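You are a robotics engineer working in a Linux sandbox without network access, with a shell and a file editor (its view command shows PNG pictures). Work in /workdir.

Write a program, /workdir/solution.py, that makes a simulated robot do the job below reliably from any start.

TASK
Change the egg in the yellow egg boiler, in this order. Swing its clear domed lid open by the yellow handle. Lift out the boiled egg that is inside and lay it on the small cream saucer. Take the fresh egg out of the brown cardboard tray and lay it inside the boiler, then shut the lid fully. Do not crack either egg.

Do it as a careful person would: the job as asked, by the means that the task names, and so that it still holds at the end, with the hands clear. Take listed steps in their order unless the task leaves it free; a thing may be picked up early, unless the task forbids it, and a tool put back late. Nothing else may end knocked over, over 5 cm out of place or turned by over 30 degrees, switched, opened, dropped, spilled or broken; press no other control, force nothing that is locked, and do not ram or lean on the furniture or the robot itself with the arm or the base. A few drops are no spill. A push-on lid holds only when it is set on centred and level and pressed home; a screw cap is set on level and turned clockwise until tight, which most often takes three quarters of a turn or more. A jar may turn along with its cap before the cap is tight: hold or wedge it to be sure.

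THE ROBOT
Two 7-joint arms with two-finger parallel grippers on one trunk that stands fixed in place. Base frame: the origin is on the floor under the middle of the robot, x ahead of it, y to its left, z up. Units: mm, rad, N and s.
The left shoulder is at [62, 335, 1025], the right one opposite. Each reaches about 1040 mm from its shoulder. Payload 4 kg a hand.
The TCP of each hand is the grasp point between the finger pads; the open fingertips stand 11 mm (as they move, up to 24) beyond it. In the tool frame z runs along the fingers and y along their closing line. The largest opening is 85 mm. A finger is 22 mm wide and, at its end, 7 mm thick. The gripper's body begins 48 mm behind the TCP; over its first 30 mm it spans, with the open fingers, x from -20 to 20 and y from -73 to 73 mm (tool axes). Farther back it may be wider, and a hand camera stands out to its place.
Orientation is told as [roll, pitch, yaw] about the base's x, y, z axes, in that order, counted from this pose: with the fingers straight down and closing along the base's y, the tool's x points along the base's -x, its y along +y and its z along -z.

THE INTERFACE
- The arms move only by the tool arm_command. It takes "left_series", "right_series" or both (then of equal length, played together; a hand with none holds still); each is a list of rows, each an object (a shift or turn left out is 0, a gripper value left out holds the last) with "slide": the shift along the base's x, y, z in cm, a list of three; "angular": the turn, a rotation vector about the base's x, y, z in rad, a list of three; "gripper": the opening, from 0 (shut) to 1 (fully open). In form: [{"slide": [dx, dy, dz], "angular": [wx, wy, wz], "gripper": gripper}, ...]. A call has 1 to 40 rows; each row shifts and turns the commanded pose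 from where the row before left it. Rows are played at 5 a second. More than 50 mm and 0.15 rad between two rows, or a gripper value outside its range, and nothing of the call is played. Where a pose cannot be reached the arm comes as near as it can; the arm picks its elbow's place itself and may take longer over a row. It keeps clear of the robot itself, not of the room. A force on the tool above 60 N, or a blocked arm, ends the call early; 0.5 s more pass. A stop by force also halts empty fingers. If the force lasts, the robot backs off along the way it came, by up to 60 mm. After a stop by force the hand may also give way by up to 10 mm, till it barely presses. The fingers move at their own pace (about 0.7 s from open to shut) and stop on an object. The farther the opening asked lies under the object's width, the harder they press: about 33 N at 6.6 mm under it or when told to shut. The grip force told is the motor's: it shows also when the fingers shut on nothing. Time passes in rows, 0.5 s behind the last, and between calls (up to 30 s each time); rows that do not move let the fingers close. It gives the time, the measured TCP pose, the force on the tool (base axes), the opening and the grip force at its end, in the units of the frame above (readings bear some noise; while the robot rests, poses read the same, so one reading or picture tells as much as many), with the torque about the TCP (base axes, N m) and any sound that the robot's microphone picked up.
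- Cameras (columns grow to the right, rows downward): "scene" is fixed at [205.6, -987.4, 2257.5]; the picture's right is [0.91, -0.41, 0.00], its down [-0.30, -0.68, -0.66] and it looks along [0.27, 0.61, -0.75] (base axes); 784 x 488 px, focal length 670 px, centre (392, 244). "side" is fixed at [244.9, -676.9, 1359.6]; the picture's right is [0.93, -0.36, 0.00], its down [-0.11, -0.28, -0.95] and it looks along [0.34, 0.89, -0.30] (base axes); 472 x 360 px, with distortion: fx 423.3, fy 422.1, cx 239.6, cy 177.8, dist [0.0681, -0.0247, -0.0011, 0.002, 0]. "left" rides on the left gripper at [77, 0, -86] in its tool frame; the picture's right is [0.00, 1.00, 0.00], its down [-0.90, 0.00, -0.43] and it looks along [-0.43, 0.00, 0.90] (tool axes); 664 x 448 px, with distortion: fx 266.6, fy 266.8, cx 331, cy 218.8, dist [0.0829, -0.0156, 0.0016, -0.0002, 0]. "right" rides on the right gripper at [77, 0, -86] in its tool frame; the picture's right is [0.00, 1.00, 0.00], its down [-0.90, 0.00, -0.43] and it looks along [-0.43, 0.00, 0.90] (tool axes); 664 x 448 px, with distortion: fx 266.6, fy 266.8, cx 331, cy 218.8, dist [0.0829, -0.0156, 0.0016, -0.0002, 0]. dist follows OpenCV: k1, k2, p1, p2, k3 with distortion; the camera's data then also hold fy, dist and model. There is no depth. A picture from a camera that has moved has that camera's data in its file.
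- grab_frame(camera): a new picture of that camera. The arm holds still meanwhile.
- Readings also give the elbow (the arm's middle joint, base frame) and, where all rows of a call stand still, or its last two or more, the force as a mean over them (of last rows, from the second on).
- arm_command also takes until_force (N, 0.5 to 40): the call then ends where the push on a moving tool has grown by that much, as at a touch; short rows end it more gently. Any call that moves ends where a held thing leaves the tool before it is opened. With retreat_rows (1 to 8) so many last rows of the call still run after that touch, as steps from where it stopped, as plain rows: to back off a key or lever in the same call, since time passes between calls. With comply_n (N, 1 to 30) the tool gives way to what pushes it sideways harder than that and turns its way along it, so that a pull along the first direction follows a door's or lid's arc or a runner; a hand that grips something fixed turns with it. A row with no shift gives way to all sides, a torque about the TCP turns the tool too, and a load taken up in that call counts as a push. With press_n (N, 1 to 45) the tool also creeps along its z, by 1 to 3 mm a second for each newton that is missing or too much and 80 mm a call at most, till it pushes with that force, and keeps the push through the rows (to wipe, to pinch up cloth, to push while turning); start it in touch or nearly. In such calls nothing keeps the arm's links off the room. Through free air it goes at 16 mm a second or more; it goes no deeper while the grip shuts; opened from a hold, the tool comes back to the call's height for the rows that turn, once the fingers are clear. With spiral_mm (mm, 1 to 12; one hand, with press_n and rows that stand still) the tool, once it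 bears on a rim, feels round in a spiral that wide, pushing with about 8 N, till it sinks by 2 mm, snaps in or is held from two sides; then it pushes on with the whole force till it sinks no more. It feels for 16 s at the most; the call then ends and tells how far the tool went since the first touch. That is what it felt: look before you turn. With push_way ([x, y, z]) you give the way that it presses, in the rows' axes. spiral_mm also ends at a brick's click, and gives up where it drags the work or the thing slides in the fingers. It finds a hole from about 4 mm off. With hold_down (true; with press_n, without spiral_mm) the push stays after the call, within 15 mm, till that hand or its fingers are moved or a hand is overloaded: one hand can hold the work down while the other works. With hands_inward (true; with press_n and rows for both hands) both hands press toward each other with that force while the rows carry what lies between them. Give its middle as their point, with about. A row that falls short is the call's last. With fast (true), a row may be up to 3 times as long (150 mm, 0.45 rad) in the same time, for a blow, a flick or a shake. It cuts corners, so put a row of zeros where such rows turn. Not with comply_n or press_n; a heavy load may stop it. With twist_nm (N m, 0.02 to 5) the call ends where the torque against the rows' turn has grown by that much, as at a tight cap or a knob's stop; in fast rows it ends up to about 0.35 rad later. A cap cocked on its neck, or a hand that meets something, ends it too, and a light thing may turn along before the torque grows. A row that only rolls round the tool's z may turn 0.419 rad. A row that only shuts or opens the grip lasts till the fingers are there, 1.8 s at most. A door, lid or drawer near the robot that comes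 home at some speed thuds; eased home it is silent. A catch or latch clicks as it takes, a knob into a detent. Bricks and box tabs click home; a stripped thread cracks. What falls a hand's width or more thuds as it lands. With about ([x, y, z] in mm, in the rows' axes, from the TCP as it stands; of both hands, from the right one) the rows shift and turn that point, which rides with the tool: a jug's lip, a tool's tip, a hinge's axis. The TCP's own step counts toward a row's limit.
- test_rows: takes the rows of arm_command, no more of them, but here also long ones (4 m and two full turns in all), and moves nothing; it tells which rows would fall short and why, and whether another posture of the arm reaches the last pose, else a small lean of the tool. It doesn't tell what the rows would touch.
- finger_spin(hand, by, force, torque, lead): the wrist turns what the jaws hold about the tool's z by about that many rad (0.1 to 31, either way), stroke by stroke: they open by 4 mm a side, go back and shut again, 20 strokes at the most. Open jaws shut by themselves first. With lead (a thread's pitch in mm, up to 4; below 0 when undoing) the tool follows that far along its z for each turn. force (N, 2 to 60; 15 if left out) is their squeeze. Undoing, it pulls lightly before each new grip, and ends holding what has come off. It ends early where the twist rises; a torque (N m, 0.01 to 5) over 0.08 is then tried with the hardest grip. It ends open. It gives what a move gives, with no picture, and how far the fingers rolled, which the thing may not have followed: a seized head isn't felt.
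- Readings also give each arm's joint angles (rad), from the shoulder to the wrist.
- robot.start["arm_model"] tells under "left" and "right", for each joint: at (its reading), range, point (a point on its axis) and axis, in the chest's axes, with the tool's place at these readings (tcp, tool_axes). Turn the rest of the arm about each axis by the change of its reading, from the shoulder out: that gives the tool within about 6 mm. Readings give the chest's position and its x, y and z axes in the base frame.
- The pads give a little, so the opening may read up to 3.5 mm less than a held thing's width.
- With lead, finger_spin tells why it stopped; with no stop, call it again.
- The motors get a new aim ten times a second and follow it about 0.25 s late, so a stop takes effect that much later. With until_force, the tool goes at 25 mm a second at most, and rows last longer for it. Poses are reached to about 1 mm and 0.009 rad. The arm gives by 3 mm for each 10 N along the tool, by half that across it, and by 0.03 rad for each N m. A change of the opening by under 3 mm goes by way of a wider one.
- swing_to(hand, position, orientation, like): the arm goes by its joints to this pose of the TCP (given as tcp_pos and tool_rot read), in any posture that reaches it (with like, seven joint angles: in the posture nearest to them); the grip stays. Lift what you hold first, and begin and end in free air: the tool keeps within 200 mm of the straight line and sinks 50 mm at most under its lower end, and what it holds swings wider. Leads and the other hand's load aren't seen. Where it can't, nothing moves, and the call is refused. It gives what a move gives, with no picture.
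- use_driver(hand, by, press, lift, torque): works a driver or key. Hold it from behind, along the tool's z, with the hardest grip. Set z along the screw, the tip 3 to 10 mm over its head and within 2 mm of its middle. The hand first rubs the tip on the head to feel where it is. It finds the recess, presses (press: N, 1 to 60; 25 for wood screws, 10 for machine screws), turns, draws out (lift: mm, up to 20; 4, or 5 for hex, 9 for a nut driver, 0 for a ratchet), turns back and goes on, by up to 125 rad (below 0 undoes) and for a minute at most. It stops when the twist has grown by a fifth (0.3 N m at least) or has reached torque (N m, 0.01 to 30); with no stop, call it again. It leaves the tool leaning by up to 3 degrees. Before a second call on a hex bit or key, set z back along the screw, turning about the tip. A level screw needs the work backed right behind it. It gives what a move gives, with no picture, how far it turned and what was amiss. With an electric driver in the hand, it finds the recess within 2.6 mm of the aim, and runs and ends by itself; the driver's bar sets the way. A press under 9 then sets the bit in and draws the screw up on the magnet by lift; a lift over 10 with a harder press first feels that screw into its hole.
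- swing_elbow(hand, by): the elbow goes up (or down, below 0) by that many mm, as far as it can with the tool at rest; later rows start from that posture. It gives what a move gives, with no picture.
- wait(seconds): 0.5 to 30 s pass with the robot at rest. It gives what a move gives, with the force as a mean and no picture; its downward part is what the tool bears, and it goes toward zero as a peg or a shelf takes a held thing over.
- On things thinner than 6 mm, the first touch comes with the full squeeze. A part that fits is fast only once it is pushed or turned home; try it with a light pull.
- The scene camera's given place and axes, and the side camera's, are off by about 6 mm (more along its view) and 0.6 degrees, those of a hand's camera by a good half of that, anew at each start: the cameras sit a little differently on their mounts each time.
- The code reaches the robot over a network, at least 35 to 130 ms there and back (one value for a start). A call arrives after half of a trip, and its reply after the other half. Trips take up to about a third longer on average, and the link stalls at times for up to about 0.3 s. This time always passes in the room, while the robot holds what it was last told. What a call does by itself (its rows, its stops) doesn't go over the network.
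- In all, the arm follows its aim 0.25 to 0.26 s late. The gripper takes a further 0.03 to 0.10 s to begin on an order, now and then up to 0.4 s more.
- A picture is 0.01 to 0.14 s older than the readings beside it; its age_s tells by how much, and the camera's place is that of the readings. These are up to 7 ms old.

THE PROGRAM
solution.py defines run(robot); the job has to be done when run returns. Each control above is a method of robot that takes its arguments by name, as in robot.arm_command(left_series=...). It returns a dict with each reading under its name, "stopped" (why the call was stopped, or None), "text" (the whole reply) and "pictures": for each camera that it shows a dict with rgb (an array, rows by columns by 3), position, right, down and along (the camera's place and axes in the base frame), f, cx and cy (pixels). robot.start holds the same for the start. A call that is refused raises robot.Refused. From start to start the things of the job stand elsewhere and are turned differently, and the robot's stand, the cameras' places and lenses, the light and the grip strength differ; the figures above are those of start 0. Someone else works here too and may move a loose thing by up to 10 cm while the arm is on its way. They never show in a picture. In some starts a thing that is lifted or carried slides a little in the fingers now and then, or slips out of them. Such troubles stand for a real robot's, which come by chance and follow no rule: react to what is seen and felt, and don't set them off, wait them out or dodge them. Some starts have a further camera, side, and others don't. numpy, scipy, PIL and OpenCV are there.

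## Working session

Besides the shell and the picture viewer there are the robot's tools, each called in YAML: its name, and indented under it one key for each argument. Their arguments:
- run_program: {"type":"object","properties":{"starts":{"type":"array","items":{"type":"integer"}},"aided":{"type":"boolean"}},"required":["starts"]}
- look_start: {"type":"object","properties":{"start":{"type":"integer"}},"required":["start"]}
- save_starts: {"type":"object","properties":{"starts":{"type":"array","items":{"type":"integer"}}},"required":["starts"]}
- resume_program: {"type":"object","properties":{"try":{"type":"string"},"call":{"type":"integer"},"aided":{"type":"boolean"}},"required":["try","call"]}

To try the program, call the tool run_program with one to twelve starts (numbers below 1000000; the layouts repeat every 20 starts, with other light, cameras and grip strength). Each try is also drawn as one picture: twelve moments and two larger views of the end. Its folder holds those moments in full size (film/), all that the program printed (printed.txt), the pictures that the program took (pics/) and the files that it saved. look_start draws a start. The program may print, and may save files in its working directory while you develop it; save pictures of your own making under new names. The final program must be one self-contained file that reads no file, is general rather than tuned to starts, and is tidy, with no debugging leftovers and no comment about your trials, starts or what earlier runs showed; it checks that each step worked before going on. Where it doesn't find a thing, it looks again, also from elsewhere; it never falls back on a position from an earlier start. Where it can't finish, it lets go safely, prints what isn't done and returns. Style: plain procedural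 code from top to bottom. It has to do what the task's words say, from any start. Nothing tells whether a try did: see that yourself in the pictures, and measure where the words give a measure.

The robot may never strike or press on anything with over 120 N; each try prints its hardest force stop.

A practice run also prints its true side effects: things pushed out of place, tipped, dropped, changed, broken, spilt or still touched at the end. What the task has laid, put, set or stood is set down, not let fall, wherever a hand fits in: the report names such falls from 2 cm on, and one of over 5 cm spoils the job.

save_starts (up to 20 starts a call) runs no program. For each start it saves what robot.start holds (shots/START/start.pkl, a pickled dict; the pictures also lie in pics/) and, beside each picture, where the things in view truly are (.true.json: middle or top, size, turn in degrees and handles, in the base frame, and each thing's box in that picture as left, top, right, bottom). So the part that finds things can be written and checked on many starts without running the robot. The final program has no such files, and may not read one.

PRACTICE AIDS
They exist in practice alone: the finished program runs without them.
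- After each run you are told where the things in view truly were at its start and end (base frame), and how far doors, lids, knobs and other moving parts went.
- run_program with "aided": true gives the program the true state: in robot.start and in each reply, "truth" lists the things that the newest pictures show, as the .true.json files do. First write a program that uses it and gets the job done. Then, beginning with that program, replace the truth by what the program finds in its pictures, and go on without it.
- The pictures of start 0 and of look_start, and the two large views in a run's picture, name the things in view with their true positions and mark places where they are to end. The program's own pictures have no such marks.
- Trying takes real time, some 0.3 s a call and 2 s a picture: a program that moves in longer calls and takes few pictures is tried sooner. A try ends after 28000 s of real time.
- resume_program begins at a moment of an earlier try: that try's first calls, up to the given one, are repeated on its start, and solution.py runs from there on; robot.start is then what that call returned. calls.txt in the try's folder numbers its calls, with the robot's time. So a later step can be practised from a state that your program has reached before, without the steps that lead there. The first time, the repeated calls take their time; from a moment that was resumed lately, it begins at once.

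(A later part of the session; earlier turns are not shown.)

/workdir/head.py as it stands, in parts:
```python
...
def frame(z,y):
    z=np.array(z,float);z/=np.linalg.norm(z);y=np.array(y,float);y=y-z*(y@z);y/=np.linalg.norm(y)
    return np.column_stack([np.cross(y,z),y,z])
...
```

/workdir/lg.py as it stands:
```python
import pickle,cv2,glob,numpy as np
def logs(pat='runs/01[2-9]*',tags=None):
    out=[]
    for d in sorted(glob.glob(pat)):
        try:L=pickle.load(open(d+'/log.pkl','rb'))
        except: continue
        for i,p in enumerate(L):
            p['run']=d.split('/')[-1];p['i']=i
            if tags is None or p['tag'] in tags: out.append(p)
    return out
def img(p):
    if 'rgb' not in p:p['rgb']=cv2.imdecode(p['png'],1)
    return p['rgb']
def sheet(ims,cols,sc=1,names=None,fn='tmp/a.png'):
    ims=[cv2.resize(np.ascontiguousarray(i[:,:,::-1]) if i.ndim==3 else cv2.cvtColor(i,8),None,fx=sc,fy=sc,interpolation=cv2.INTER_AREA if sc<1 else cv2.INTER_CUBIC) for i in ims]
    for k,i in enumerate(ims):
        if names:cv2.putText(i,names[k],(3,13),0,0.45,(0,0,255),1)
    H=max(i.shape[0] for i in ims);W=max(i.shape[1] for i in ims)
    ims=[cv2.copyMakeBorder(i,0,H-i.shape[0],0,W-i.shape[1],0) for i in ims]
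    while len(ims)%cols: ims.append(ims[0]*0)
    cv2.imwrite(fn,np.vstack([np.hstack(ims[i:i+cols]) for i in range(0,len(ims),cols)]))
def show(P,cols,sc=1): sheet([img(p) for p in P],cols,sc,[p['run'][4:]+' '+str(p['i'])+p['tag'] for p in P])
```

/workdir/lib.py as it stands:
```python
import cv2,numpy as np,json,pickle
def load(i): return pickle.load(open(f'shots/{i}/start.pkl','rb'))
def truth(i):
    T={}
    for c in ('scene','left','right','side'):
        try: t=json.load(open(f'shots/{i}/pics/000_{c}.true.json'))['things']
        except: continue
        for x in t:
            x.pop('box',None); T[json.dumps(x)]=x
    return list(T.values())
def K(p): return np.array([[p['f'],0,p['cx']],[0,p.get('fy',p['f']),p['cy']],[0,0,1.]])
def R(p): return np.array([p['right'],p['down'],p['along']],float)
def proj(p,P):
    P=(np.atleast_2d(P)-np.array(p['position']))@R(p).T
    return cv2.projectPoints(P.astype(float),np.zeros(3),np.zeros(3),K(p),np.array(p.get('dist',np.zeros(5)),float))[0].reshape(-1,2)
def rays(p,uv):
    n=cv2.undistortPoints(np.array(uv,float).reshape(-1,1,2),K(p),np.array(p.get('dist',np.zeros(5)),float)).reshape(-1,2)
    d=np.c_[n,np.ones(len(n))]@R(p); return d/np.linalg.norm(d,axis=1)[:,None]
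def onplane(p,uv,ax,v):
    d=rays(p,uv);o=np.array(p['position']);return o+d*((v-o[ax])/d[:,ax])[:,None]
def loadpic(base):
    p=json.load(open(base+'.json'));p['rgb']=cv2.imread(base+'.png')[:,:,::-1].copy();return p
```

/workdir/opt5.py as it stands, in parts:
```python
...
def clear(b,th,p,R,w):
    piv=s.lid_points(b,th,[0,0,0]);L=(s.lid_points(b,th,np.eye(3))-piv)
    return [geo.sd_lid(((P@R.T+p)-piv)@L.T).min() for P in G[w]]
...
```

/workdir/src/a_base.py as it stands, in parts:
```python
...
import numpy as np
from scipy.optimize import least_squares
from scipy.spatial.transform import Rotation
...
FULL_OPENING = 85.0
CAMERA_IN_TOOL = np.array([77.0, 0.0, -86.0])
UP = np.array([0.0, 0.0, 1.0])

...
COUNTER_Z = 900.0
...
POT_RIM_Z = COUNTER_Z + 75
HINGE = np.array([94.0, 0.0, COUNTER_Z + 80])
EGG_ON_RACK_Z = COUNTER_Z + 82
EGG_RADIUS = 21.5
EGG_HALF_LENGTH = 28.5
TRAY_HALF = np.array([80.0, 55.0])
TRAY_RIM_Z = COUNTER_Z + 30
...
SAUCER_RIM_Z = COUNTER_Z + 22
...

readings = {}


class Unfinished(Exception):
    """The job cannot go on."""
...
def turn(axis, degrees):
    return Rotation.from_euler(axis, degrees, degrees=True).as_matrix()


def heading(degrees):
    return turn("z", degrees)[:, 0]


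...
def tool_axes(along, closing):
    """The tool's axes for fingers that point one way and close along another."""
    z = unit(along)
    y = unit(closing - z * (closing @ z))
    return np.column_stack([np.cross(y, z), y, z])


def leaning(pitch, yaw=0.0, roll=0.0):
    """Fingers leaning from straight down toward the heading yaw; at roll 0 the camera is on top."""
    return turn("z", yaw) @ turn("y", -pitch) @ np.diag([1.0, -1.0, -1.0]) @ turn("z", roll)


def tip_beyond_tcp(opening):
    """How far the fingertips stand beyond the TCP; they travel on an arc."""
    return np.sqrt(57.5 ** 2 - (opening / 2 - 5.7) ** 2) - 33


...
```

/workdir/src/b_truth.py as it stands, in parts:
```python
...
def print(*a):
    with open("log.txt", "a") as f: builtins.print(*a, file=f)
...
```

View /workdir/tmp/a.png

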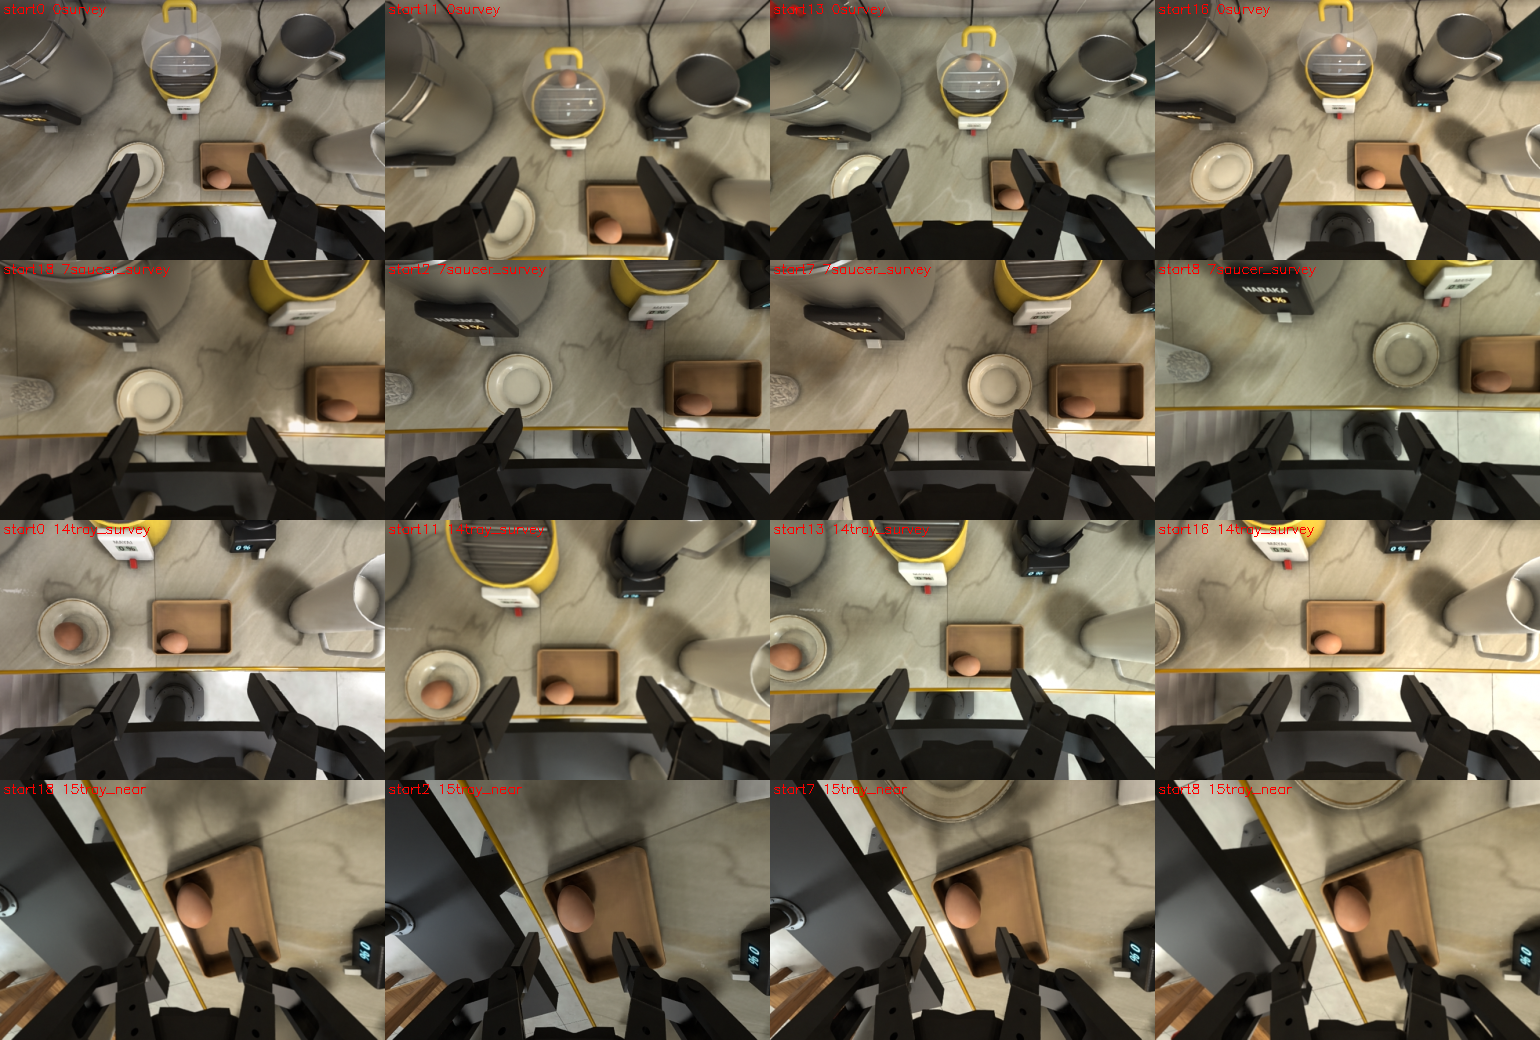

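```bash
cd /workdir; cat > t.py <<'EOF'
from lg import *
from lib import K,R,proj
def tr(p,n): return [x for x in p['truth'] if x['name']==n and 'centre' in x]
def chroma(rgb):
    l=np.log(cv2.GaussianBlur(rgb.astype(np.float32),(0,0),1)+6);return np.dstack([l[...,0]-l[...,1],l[...,2]-l[...,1],l[...,1]])
np.set_printoptions(precision=2,suppress=True,linewidth=200)
ims=[]
for p in logs('runs/01[23]*',('tray_survey','saucer_survey')):
    c=chroma(img(p));ok=c[...,2]>np.log(60);wb=np.median(c[ok],0)
    def at(P):
        uv=proj(p,P).round().astype(int);k=(uv[:,0]>=0)&(uv[:,0]<664)&(uv[:,1]>=0)&(uv[:,1]<448)
        return np.median(c[uv[k,1],uv[k,0]],0)-wb if k.any() else np.zeros(3)
    g=np.array([[a,b,0] for a in(-6,0,6) for b in(-6,0,6)])
    t=tr(p,'egg tray');e=[e for e in tr(p,'egg') if e['centre'][2]<940 and e['centre'][1]<0];s=tr(p,'saucer')
    if t and e: print(p['run'][4:],p['hand'][0],'f%.0f'%p['f'],'wb',wb,'egg',at(g+e[0]['centre']),'tray',at(g+t[0]['centre']+[15,-20,-12]),'saucer',at(g+s[0]['centre']+[40,0,0]) if s else '')
    Kn=np.array([[1000,0,480],[0,1000,-130],[0,0,1.]])
    m=cv2.initUndistortRectifyMap(K(p),np.array(p['dist']),None,Kn,(960,400),cv2.CV_32FC1)
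    ims.append(cv2.remap(img(p),*m,cv2.INTER_CUBIC))
G=lambda i:(255*(i/255.)**0.6).astype(np.uint8)
sheet([G(ims[k]) for k in(0,1,4,5)]+[G(np.mean(ims,0).astype(np.uint8)),G(np.max(ims,0))],2,0.8)
EOF
python3 t.py
```

```text
start4 l f267 wb [ 0.06 -0.21  4.92] egg [ 0.3  -0.15 -0.25] tray [ 0.22 -0.24 -0.16] saucer [-0.03  0.03  0.46]
start4 r f267 wb [ 0.09 -0.24  5.01] egg [ 0.27 -0.13 -0.02] tray [ 0.19 -0.23 -0.03] saucer [ 0.01 -0.05 -0.02]
start0 l f267 wb [ 0.07 -0.15  4.76] egg [ 0.29 -0.14 -0.28] tray [ 0.22 -0.24 -0.15] saucer [ 0.   -0.02  0.02]
start0 r f267 wb [ 0.06 -0.12  5.03] egg [ 0.27 -0.14 -0.01] tray [ 0.2  -0.24 -0.09] saucer [ 0.   -0.03 -0.1 ]
start11 r f267 wb [ 0.07 -0.19  4.88] egg [ 0.3  -0.14 -0.11] tray [ 0.2  -0.22 -0.  ] saucer 
start13 l f267 wb [ 0.04 -0.16  4.87] egg [ 0.24 -0.09  0.09] tray [ 0.19 -0.21 -0.03] saucer [-0.02  0.02  0.28]
start13 r f267 wb [ 0.03 -0.16  5.06] egg [ 0.25 -0.13  0.  ] tray [ 0.19 -0.22 -0.1 ] saucer [ 0.03 -0.05 -0.13]
start16 l f267 wb [ 0.05 -0.17  4.87] egg [ 0.31 -0.15 -0.44] tray [ 0.22 -0.24 -0.09] saucer [-0.03  0.04  0.45]
start16 r f267 wb [ 0.09 -0.19  5.11] egg [ 0.27 -0.13  0.06] tray [ 0.2  -0.24 -0.04] saucer [0. 0. 0.]
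start18 l f267 wb [ 0.1  -0.21  4.72] egg [ 0.29 -0.13 -0.2 ] tray [ 0.23 -0.24 -0.05] saucer [-0.04  0.04  0.53]
start18 r f267 wb [ 0.07 -0.18  4.99] egg [ 0.27 -0.13  0.02] tray [ 0.2  -0.22  0.01] saucer [0. 0. 0.]
start2 l f267 wb [ 0.05 -0.16  4.71] egg [ 0.28 -0.1  -0.08] tray [ 0.23 -0.24 -0.19] saucer [-0.02  0.03  0.47]
start2 r f267 wb [ 0.04 -0.15  4.74] egg [ 0.31 -0.14 -0.16] tray [ 0.21 -0.23 -0.14] saucer [0. 0. 0.]
start7 l f267 wb [ 0.1  -0.19  4.84] egg [ 0.27 -0.12 -0.14] tray [ 0.23 -0.25 -0.23] saucer [ 0.   -0.02  0.1 ]
start7 r f267 wb [ 0.07 -0.19  4.99] egg [ 0.27 -0.13  0.02] tray [ 0.19 -0.23 -0.05] saucer [ 0.02 -0.06 -0.27]
start8 l f267 wb [ 0.03 -0.2   4.92] egg [ 0.3  -0.15 -0.4 ] tray [ 0.22 -0.24 -0.11] saucer [-0.02  0.02  0.29]
start8 r f267 wb [ 0.08 -0.21  5.03] egg [ 0.27 -0.14 -0.1 ] tray [ 0.21 -0.23 -0.11] saucer [-0.02  0.02  0.24]
```

View /workdir/tmp/a.png

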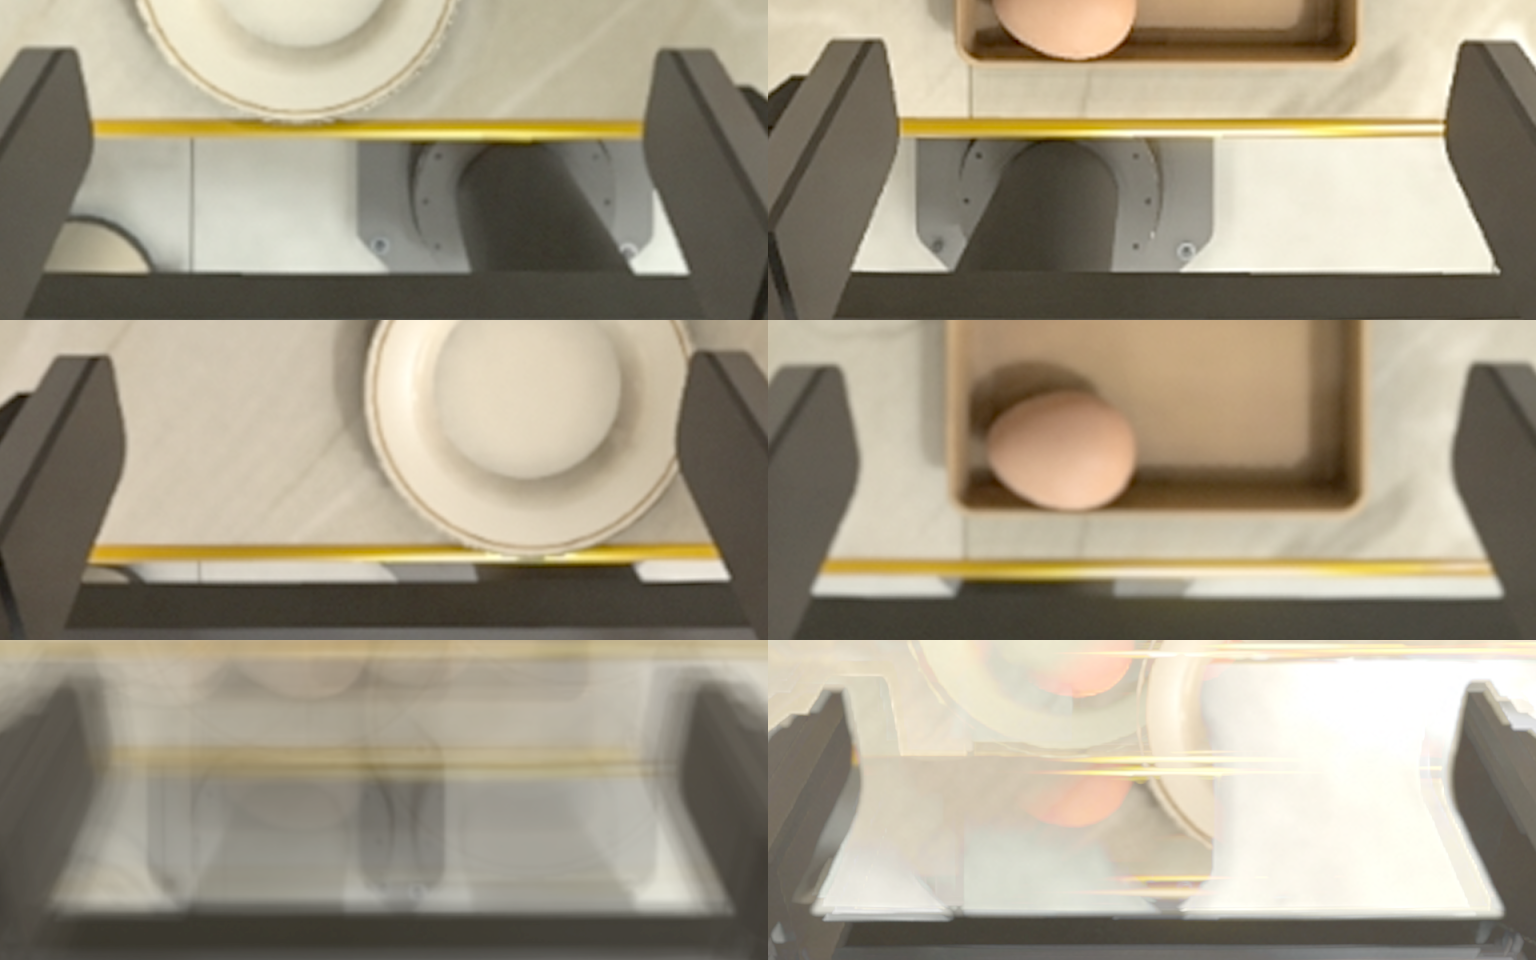

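```bash
cd /workdir; cat > src/b_see.py <<'EOF'


# ---------------------------------------------------------------- pictures

def project(picture, points):
    """Pixel places of points; far outside the picture for those that the camera cannot see."""
    q = (np.asarray(points, float) - picture["position"]) @ picture["axes"].T
    depth = np.maximum(q[..., 2], 1e-3)
    x, y = np.clip(q[..., 0] / depth, -1.9, 1.9), np.clip(q[..., 1] / depth, -1.3, 1.3)
    k1, k2, p1, p2, k3 = picture["dist"]
    r2 = x * x + y * y
    radial = 1 + r2 * (k1 + r2 * (k2 + r2 * k3))
    column = x * radial + 2 * p1 * x * y + p2 * (r2 + 2 * x * x)
    row = y * radial + 2 * p2 * x * y + p1 * (r2 + 2 * y * y)
    pixels = np.stack([column * picture["f"] + picture["cx"], row * picture["fy"] + picture["cy"]], -1)
    return np.where((q[..., 2:] > 10) & (r2[..., None] < 3.4), pixels, -1000.0)


def sample(image, pixels):
    """The image's values at these places, NaN outside it."""
    return map_coordinates(image, [pixels[..., 1], pixels[..., 0]], order=1, cval=np.nan)


def describe(shot, hand):
    """A picture with its camera's corrected place and with maps of the colours that matter."""
    logs = np.log(cv2.GaussianBlur(shot["rgb"].astype(np.float32), (0, 0), 0.7) + 8)
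    light = logs[..., 1]
    red, blue = logs[..., 0] - light, logs[..., 2] - light
    if hand not in counter_tint:
        lit = light > np.log(70)
        counter_tint[hand] = np.median(red[lit]), np.median(blue[lit])
    red, blue = red - counter_tint[hand][0], blue - counter_tint[hand][1]
    axes = np.array([shot["right"], shot["down"], shot["along"]], float)
    return {
        "position": np.array(shot["position"]) + camera_offset.get(hand, np.zeros(3)) @ axes, "axes": axes,
        "f": shot["f"], "fy": shot.get("fy", shot["f"]), "cx": shot["cx"], "cy": shot["cy"],
        "dist": shot.get("dist", np.zeros(5)), "light": light, "blue": blue,
        "yellow": np.clip((-blue - np.abs(red) - 0.03) / 0.45, 0, 1),
        "scarlet": np.clip((red + np.minimum(blue, 0) - 0.3) / 0.3, 0, 1),
        "brown": np.clip(np.minimum(np.minimum(red, -blue), blue + 3 * red) / 0.17, 0, 1),
        "shell": np.clip(np.minimum(np.minimum(red - 0.05, 1.6 * (red + blue)), 0.7 - red) / 0.17, 0, 1),
    }


def from_above(picture, image, centre, height, reach, cell):
    """The image laid onto a level plane, with the x and y of each cell."""
    steps = np.arange(-reach, reach + cell, cell)
    grid = np.stack(np.meshgrid(centre[0] + steps, centre[1] + steps, [height], indexing="ij"), -1)[:, :, 0]
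    return sample(image, project(picture, grid)).astype(np.float32), grid[..., :2]


def band(inner, outer, cell):
    """A filter that takes the mean over a ring."""
    steps = np.arange(-45, 46) * cell
    radius = np.hypot(*np.meshgrid(steps, steps))
    ring = np.clip((np.minimum(radius - inner, outer - radius)) / cell + 0.5, 0, 1)
    return (ring / ring.sum()).astype(np.float32)


def filtered(image, kernel):
    return cv2.filter2D(np.nan_to_num(image), -1, kernel, borderType=cv2.BORDER_CONSTANT)


def peak(score, grid):
    best = np.unravel_index(np.argmax(score), score.shape)
    return grid[best], float(score[best])


def circle(radius, height, count=60):
    angles = np.linspace(0, 2 * np.pi, count, endpoint=False)
    return np.column_stack([radius * np.cos(angles), radius * np.sin(angles), np.full(count, height)])


def fit_outline(picture, image, outline, guess, slack, reaches, contrast=0.25):
    """Move a model until its outline lies on the edges where the image's value falls.

    outline(values) gives points on the outline and, for each, a point just outside it. slack tells
    how far each value may be from its guess. Gives the values, and for each point whether it found an edge.
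    """
    guess = np.array(guess, float)
    values = guess
    for reach in reaches:
        on, outside = (project(picture, points) for points in outline(values))
        normals = (outside - on) / np.maximum(np.linalg.norm(outside - on, axis=1, keepdims=True), 1e-6)
        steps = np.arange(-reach - 2, reach + 2.1, 0.25)
        profiles = sample(image, on[:, None] + steps[:, None] * normals[:, None])
        falls = np.nan_to_num(profiles[:, :-16] + profiles[:, 4:-12] - profiles[:, 12:-4] - profiles[:, 16:]) / 2
        best = np.argmax(falls * (1 - 0.4 * (steps[8:-8] / reach) ** 2), axis=1)
        seen = falls[np.arange(len(on)), best] > contrast
        edges = on + steps[8:-8][best, None] * normals

        def misses(trial):
            return np.sum((project(picture, outline(trial)[0]) - edges) * normals, axis=1)

        values = least_squares(lambda trial: np.append(misses(trial)[seen], (trial - guess) / slack),
                               values, loss="soft_l1", f_scale=0.7, x_scale=slack, max_nfev=12).x
    return values, seen & (np.abs(misses(values)) < 0.6 * reach)


def fingertip_offset(picture, hand_pose, opening):
    """How far the camera sits from its given place, from where the open fingertips appear."""
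    place, axes = hand_pose
    along = np.linspace(0, 1, 8)[:, None]
    on, outside = [], []
    for start, end, out in FINGERTIP_EDGES:
        points = np.array(start) + along * np.subtract(end, start) + [0, opening / 2, tip_beyond_tcp(opening)]
        for side in ([1, 1, 1], [1, -1, 1]):
            on.append(points * side)
            outside.append((points + out) * side)
    on, outside = (np.vstack(points) @ axes.T + place for points in (on, outside))

    def outline(offset):
        return on - offset @ picture["axes"], outside - offset @ picture["axes"]

    dark = -np.exp(picture["light"]) / 100
    starts = [(x, y, 0) for x in (-3, 0, 3) for y in (-3, 0, 3)]
    fits = [fit_outline(picture, dark, outline, start, np.full(3, 10.0), (6, 4, 2)) for start in starts]
    offset, matched = max(fits, key=lambda fit: fit[1].sum())
    return offset, matched.mean()


# ---------------------------------------------------------------- finding the things

def boiler_points(boiler, points):
    """From the boiler's frame (origin under the pot's middle, x toward the hinge) to the base frame."""
    return np.asarray(points, float) @ turn("z", boiler["yaw"]).T + np.append(boiler["centre"], 0)


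def lid_points(boiler, angle, points):
    """From the lid's frame (forward from the hinge, left, up) to the base frame."""
    return boiler_points(boiler, (np.asarray(points, float) * [-1, 1, 1]) @ turn("y", angle).T + HINGE)


def handle_line():
    bend = np.radians([15, 45, 75])
    half = [(25, h) for h in range(66, 83, 4)] + list(zip(17 + 8 * np.cos(bend), 83 + 8 * np.sin(bend)))
    half += [(y, 91) for y in range(14, 0, -4)]
    return np.array([(115, -y, h) for y, h in half] + [(115, y, h) for y, h in half[::-1]], float)


def tube_outline(line, radius, eye):
    sideways = np.cross(np.gradient(line, axis=0), line - eye)
    sideways /= np.linalg.norm(sideways, axis=1, keepdims=True)
    line, sideways = np.vstack([line, line]), np.vstack([sideways, -sideways])
    return line + radius * sideways, line + (radius + 1) * sideways


def find_pot(picture):
    """The middle of the boiler's yellow rim, or None."""
    yellow, grid = from_above(picture, picture["yellow"], picture["position"], POT_RIM_Z, 520, 2.0)
    centre, score = peak(filtered(yellow, band(79, 85, 2.0) - band(68, 76, 2.0)), grid)

    def outline(at):
        return circle(79, POT_RIM_Z) + np.append(at, 0), circle(78, POT_RIM_Z) + np.append(at, 0)

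    centre, matched = fit_outline(picture, picture["yellow"], outline, centre, np.full(2, 10.0), (5, 3))
    picture["q"] = score, matched.mean()
    return centre if score > 0.2 and matched.mean() > 0.3 else None


def fit_boiler(picture, boiler):
    """The boiler's place, turn and lid angle, refined on its rim and handle; None if the handle is not there."""
    def as_boiler(values):
        return {"centre": values[:2], "yaw": values[2], "angle": values[3]}

    def outline(values):
        trial = as_boiler(values)
        on, outside = tube_outline(lid_points(trial, values[3], handle_line()), 5.2, picture["position"])
        return (np.vstack([on, boiler_points(trial, circle(79, POT_RIM_Z))]),
                np.vstack([outside, boiler_points(trial, circle(78, POT_RIM_Z))]))

    guess = [*boiler["centre"], boiler["yaw"], boiler["angle"]]
    values, matched = fit_outline(picture, picture["yellow"], outline, guess, np.array([1.5, 1.5, 1.0, 3.0]), (6, 4, 3))
    picture["q"] = matched[:-60].mean(), matched[-60:].mean()
    return as_boiler(values) if matched[:-60].mean() > 0.5 else None


def find_boiler(picture):
    """The boiler's place, turn and lid angle, or None."""
    centre = find_pot(picture)
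    if centre is None:
        return None
    yellow = cv2.GaussianBlur(picture["yellow"], (0, 0), 1.5)
    scarlet = cv2.GaussianBlur(picture["scarlet"], (0, 0), 2.0)
    lid_angles = np.arange(0, 101, 1.5)
    upright = {"centre": np.zeros(2), "yaw": 0.0}
    beside = [[0, 0, 0], [11, 0, 0], [-11, 0, 0], [0, 0, 12]]
    handles = np.array([lid_points(upright, angle, handle_line() + np.array(beside)[:, None]) for angle in lid_angles])
    best_score, best = -1.0, None
    for yaw in np.arange(-70, 70.1, 1.0):
        trial = {"centre": centre, "yaw": yaw}
        on_handle = np.nan_to_num(sample(yellow, project(picture, boiler_points(trial, handles)))).mean(axis=2)
        scores = on_handle[:, 0] - 0.5 * on_handle[:, 1:].mean(axis=1)
        scores += 0.4 * np.nan_to_num(sample(scarlet, project(picture, boiler_points(trial, [SWITCH]))))
        if scores.max() > best_score:
            best_score, best = scores.max(), dict(trial, angle=lid_angles[np.argmax(scores)])
    return fit_boiler(picture, best)


def find_saucer(picture):
    """The middle of the saucer, by the gold line inside its round edge, or None."""
    cell = 1.6
    blue, grid = from_above(picture, picture["blue"] + 0.3 * picture["light"], picture["position"], SAUCER_RIM_Z - 1, 400, cell)
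    line = np.clip(cv2.GaussianBlur(blue, (0, 0), 2.5) - blue, -0.06, 0.06) / 0.06
    centre, score = peak(filtered(line, band(60.5, 63.5, cell) - band(54, 58, cell)), grid)
    picture["q"] = score,
    return centre if score > 0.45 else None


def find_tray(picture):
    """The middle and turn of the brown tray, or None."""
    cell = 2.0
    brown, grid = from_above(picture, picture["brown"], picture["position"], TRAY_RIM_Z, 400, cell)
    steps = np.arange(-55, 56) * cell
    offsets = np.stack(np.meshgrid(steps, steps, indexing="ij"), -1)
    best_score, best = -1.0, None
    for yaw in np.arange(0, 180, 6.0):
        beyond = np.max(np.abs(offsets @ turn("z", yaw)[:2, :2]) - TRAY_HALF, axis=-1)
        inside, around = beyond < 0, (beyond > 0) & (beyond < 14)
        centre, score = peak(filtered(brown, (inside / inside.sum() - around / around.sum()).astype(np.float32)), grid)
        if score > best_score:
            best_score, best = score, {"centre": centre, "yaw": yaw}
    picture["q"] = best_score,
    return best if best_score > 0.45 else None


def egg_outline(centre, axis, eye):
    stretch = EGG_RADIUS * np.eye(3) + (EGG_HALF_LENGTH - EGG_RADIUS) * np.outer(axis, axis)
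    view = np.linalg.solve(stretch, eye - centre)
    far = view @ view
    ring = circle(np.sqrt(1 - 1 / far), 0, 48) @ tool_axes(view, np.array([0.7, 0.7, -0.2])).T
    return centre + (view / far + ring) @ stretch, centre + (view / far + 1.05 * ring) @ stretch


def find_egg(picture, near, height, reach, standing=False):
    """The middle and long axis of the egg that lies at this height within reach of near, or None."""
    cell = 1.5
    shell, grid = from_above(picture, picture["shell"], near, height, reach + 45, cell)
    score = filtered(shell, band(-5, 20, cell) - 0.7 * band(33, 42, cell))
    centre, score = peak(np.where(np.linalg.norm(grid - near[:2], axis=-1) < reach, score, 0), grid)
    if score < 0.4:
        return None

    def as_egg(values):
        return {"centre": values[:3], "axis": leaning(values[4], values[3])[:, 2]}

    def outline(values):
        return egg_outline(*as_egg(values).values(), picture["position"])

    shell = cv2.GaussianBlur(picture["shell"], (0, 0), 1.2)
    size = picture["f"] * EGG_RADIUS / np.linalg.norm(np.append(centre, height) - picture["position"])
    reaches = np.maximum(np.array([0.35, 0.2, 0.12]) * size, 3)
    attitudes = [(0, 20)] * standing + [(yaw, 90) for yaw in (0, 45, 90, 135)]
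    fits = [fit_outline(picture, shell, outline, [*centre, height, *attitude], np.array([9, 9, 0.7, 40, 2]), reaches, 0.15)
            for attitude in attitudes]
    values, matched = max(fits, key=lambda fit: fit[1].mean() + 0.08 * (fit[0][4] < 55))
    picture["q"] = score, matched.mean()
    return as_egg(values) if matched.mean() > 0.45 else None
EOF
python3 - <<'EOF'
s=open('/workdir/src/a_base.py').read()
s=s.replace('from scipy.optimize','from scipy.ndimage import map_coordinates\nfrom scipy.optimize')
s=s.replace('CAMERA_IN_TOOL = np.array([77.0, 0.0, -86.0])\n','''# Edges of a fingertip as the hand camera sees them, from the middle of the pad's end: start, end, way out.
FINGERTIP_EDGES = [
    ((11, 1.0, 0), (11, 6.0, 0), (1, 0, 1)),
    ((9, 0, 0), (-8, 0, 0), (0, -1, 0)),
    ((11, 7.0, -2), (11, 7.0, -9), (0, 1, 0)),
    ((-11, 0, -4), (-11, 0, -20), (0, -1, 0)),
]
''')
s=s.replace('EGG_ON_RACK_Z =','SWITCH = np.array([-111.0, 0.0, COUNTER_Z + 16])\nEGG_ON_RACK_Z =')
s=s.replace('readings = {}\n','readings = {}\ncounter_tint = {}\ncamera_offset = {}\n')
open('/workdir/src/a_base.py','w').write(s)
EOF
cat > ev.py <<'EOF'
import os,time,sys
os.system('cat src/a_base.py src/b_see.py > tmp/see.py');sys.path.insert(0,'tmp')
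import see as s
from lg import *
np.set_printoptions(precision=1,suppress=True,linewidth=200)
def tr(p,n): return [x for x in p['truth'] if x['name']==n and 'centre' in x]
def tb(p):
    l=tr(p,'egg boiler lid')
    if not l:return None
    l=l[0];yaw=np.degrees(np.arctan2(-l['axis'][0],l['axis'][1]));return {'centre':(np.array(l['pivot'])-94*s.heading(yaw))[:2],'yaw':yaw,'angle':l['now']}
def runs(pat):
    for d in sorted(glob.glob(pat)):
        P=logs(d)
        if P: yield d.split('/')[-1],P
def setup(P,cal=True):
    s.counter_tint.clear();s.camera_offset.clear();out={}
    for h in('right','left'):
        Q=[p for p in P if p['hand']==h]
        if not Q: continue
        p=Q[0];img(p);d=s.describe(p,h)
        if cal:
            o,q=s.fingertip_offset(d,p['tool'],p['opening']);s.camera_offset[h]=o;out[h]=(o,q)
    return out
def D(p): img(p);return s.describe(p,p['hand'])
def draw(p,d,pts,col=(255,0,0),z=3,im=None):
    if im is None: im=cv2.resize(img(p),None,fx=z,fy=z,interpolation=cv2.INTER_CUBIC)
    for q in (s.project(d,pts)+0.5)*z-0.5: cv2.circle(im,(int(q[0]*16),int(q[1]*16)),20,col,-1,cv2.LINE_AA,4)
    return im
def crop(im,d,c,r,z=3):
    q=s.project(d,c)*z;return cv2.getRectSubPix(im,(int(2*r),int(2*r)),(float(q[0]),float(q[1])))
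EOF
cat > t.py <<'EOF'
from ev import *
for n,P in runs('runs/01[23]*'):
    setup(P,False);out=[]
    for p in P:
        if p['opening']>84 and p['tag'] in('survey','tray_survey','saucer_survey','potegg_far'):
            t=time.time();o,q=s.fingertip_offset(D(p),p['tool'],p['opening']);out.append('%s %s %.2f'%(p['hand'][0],o,q))
    print(n,*sorted(out),'%.1fs'%(time.time()-t))
EOF
python3 t.py
```

```text
012_start4 l [ 2.2 -3.6  0.8] 0.75 l [ 2.9 -3.9  0.4] 0.78 r [-3.3 -3.3  0.2] 0.78 r [-3.5 -3.5 -0.3] 0.86 0.2s
013_start0 l [-1.5 -1.4  2.7] 0.77 l [-1.9 -0.3  2.3] 0.70 r [ 1.9 -4.  -5.2] 0.67 r [-0.8 -2.3 -0.9] 0.89 0.1s
013_start11 l [-2.7 -2.7  0.2] 0.84 l [-3.  -2.5  0.3] 0.88 r [ 2.8 -4.2  4.6] 0.66 r [-0.1 -2.8  9.6] 0.91 0.2s
013_start13 l [ 4.7  0.3 -2. ] 0.77 l [ 4.9  0.3 -1.5] 0.84 r [ 1.   0.5 -7. ] 0.73 r [ 1.7  0.4 -6.5] 0.80 0.2s
013_start16 l [-2.2 -2.5  2.1] 0.81 l [-2.5 -2.7  2.9] 0.78 r [ 1.1 -3.   1.6] 0.83 r [ 1.4 -3.   0.8] 0.67 0.3s
013_start18 l [-0.3 -4.2  0.2] 0.67 l [-0.6 -4.5  0.2] 0.83 r [-1.1 -2.4 -5.8] 0.91 r [-1.9 -1.9 -5.4] 0.94 0.2s
013_start2 l [ 1.3  2.6 -1.1] 0.75 l [ 1.9  2.8 -1.4] 0.64 r [ 0.1 -5.1  0.5] 0.81 r [ 0.4 -5.   0.7] 0.72 0.2s
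013_start7 l [ 1.2  1.2 -4.1] 0.84 l [ 1.5  1.  -3.8] 0.83 r [ 1.  -2.2 -6.7] 0.89 r [ 1.2 -2.  -3.1] 0.62 0.1s
013_start8 l [ 0.2 -1.  -4.7] 0.67 l [ 0.7 -0.9 -4.5] 0.88 r [-3.9 -3.7 -0. ] 0.81 r [-3.9 -4.1 -1.2] 0.69 0.2s
```

```bash
cd /workdir; ls; wc -l src/*; cat src/a_base.py
```

```text
ev.py
geo.py
head.py
kin.py
lg.py
lib.py
mont.py
opt1.py
opt2.py
opt3.py
opt4.py
opt5.py
ov.py
pics
pr.py
runs
shots
solution.py
src
start0
t.py
tmp
  144 src/a_base.py
  258 src/b_see.py
   46 src/b_truth.py
  201 src/c_steps.py
  649 total
"""Change the egg in the egg boiler.

The right hand swings the lid open by its handle, the left hand lays the boiled egg on
the saucer, the right hand lays the fresh egg on the boiler's rack and shuts the lid.
Everything is found with the hand cameras. Lengths are in mm, in the base frame.
"""
import cv2
import numpy as np
from scipy.ndimage import map_coordinates
from scipy.optimize import least_squares
from scipy.spatial.transform import Rotation

# The robot.
SHOULDER = {"left": np.array([62.0, 335.0, 1025.0]), "right": np.array([62.0, -335.0, 1025.0])}
WRIST_TO_TCP = 309.5
WRIST_REACH = 729.0
FULL_OPENING = 85.0
# Edges of a fingertip as the hand camera sees them, from the middle of the pad's end: start, end, way out.
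FINGERTIP_EDGES = [
    ((11, 1.0, 0), (11, 6.0, 0), (1, 0, 1)),
    ((9, 0, 0), (-8, 0, 0), (0, -1, 0)),
    ((11, 7.0, -2), (11, 7.0, -9), (0, 1, 0)),
    ((-11, 0, -4), (-11, 0, -20), (0, -1, 0)),
]
UP = np.array([0.0, 0.0, 1.0])

# The things. Heights count from the floor.
COUNTER_Z = 900.0
POT_RADIUS = 82.0
POT_RIM_Z = COUNTER_Z + 75
HINGE = np.array([94.0, 0.0, COUNTER_Z + 80])
SWITCH = np.array([-111.0, 0.0, COUNTER_Z + 16])
EGG_ON_RACK_Z = COUNTER_Z + 82
EGG_RADIUS = 21.5
EGG_HALF_LENGTH = 28.5
TRAY_HALF = np.array([80.0, 55.0])
TRAY_RIM_Z = COUNTER_Z + 30
EGG_IN_TRAY_Z = COUNTER_Z + 24
SAUCER_RADIUS = 68.0
SAUCER_RIM_Z = COUNTER_Z + 22
SAUCER_FLOOR_Z = COUNTER_Z + 5

readings = {}
counter_tint = {}
camera_offset = {}


class Unfinished(Exception):
    """The job cannot go on."""


# ---------------------------------------------------------------- geometry

def unit(v):
    return np.asarray(v, float) / np.linalg.norm(v)


def turn(axis, degrees):
    return Rotation.from_euler(axis, degrees, degrees=True).as_matrix()


def heading(degrees):
    return turn("z", degrees)[:, 0]


def azimuth(v):
    return np.degrees(np.arctan2(v[1], v[0]))


def tool_axes(along, closing):
    """The tool's axes for fingers that point one way and close along another."""
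    z = unit(along)
    y = unit(closing - z * (closing @ z))
    return np.column_stack([np.cross(y, z), y, z])


def leaning(pitch, yaw=0.0, roll=0.0):
    """Fingers leaning from straight down toward the heading yaw; at roll 0 the camera is on top."""
    return turn("z", yaw) @ turn("y", -pitch) @ np.diag([1.0, -1.0, -1.0]) @ turn("z", roll)


def tip_beyond_tcp(opening):
    """How far the fingertips stand beyond the TCP; they travel on an arc."""
    return np.sqrt(57.5 ** 2 - (opening / 2 - 5.7) ** 2) - 33


def backed(pose, distance):
    return pose[0] - distance * pose[1][:, 2], pose[1]


def shifted(pose, by):
    return pose[0] + by, pose[1]


# ---------------------------------------------------------------- moving

def tool_pose(hand):
    axes = Rotation.from_euler("xyz", readings[hand + "_tool_rot"]).as_matrix()
    return np.array(readings[hand + "_tcp_pos"], float), axes @ np.diag([-1.0, 1.0, -1.0])


def move(robot, hand, poses, step=40.0, opening=None, touch=None):
    """Go through the poses in straight lines. Tells whether the last one was reached."""
    place, axes = tool_pose(hand)
    rows = []
    for next_place, next_axes in poses:
        slide = next_place - place
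        twist = Rotation.from_matrix(next_axes @ axes.T).as_rotvec()
        count = int(max(np.linalg.norm(slide) / step, np.linalg.norm(twist) / 0.14)) + 1
        row = {"slide": (slide / count / 10).tolist(), "angular": (twist / count).tolist()}
        if opening is not None:
            row["gripper"] = float(opening / FULL_OPENING)
        rows += [row] * count
        place, axes = next_place, next_axes
    options = {} if touch is None else {"until_force": touch}
    for first in range(0, len(rows), 40):
        readings.update(robot.arm_command(**{hand + "_series": rows[first:first + 40]}, **options))
        if readings["stopped"]:
            return False
    return np.linalg.norm(tool_pose(hand)[0] - place) < 8


def travel(robot, hand, poses, step=40.0, opening=None):
    """A move through free air, which has to arrive."""
    if not move(robot, hand, poses, step, opening):
        raise Unfinished(f"the {hand} arm fell short of a pose ({readings['stopped']})")


def set_opening(robot, hand, opening):
    rows = [{"gripper": float(opening / FULL_OPENING)}] * 3
    readings.update(robot.arm_command(**{hand + "_series": rows}))


def park(robot, hand):
    side = 1 if hand == "left" else -1
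    travel(robot, hand, [(np.array([320.0, side * 340.0, 1230.0]), leaning(10))], opening=FULL_OPENING)


def turn_camera_up(robot, hand):
    """Roll the hand from camera-below to camera-on-top, the way that the last joint has room for."""
    place, axes = tool_pose(hand)
    model = robot.start["arm_model"][hand]
    way = -np.sign(readings[hand + "_joint angles"][6] * np.dot(model["axis"][6], model["tool_axes"][2]))
    travel(robot, hand, [(place, axes @ turn("z", way * 70)), (place, axes @ turn("z", way * 140))])
```

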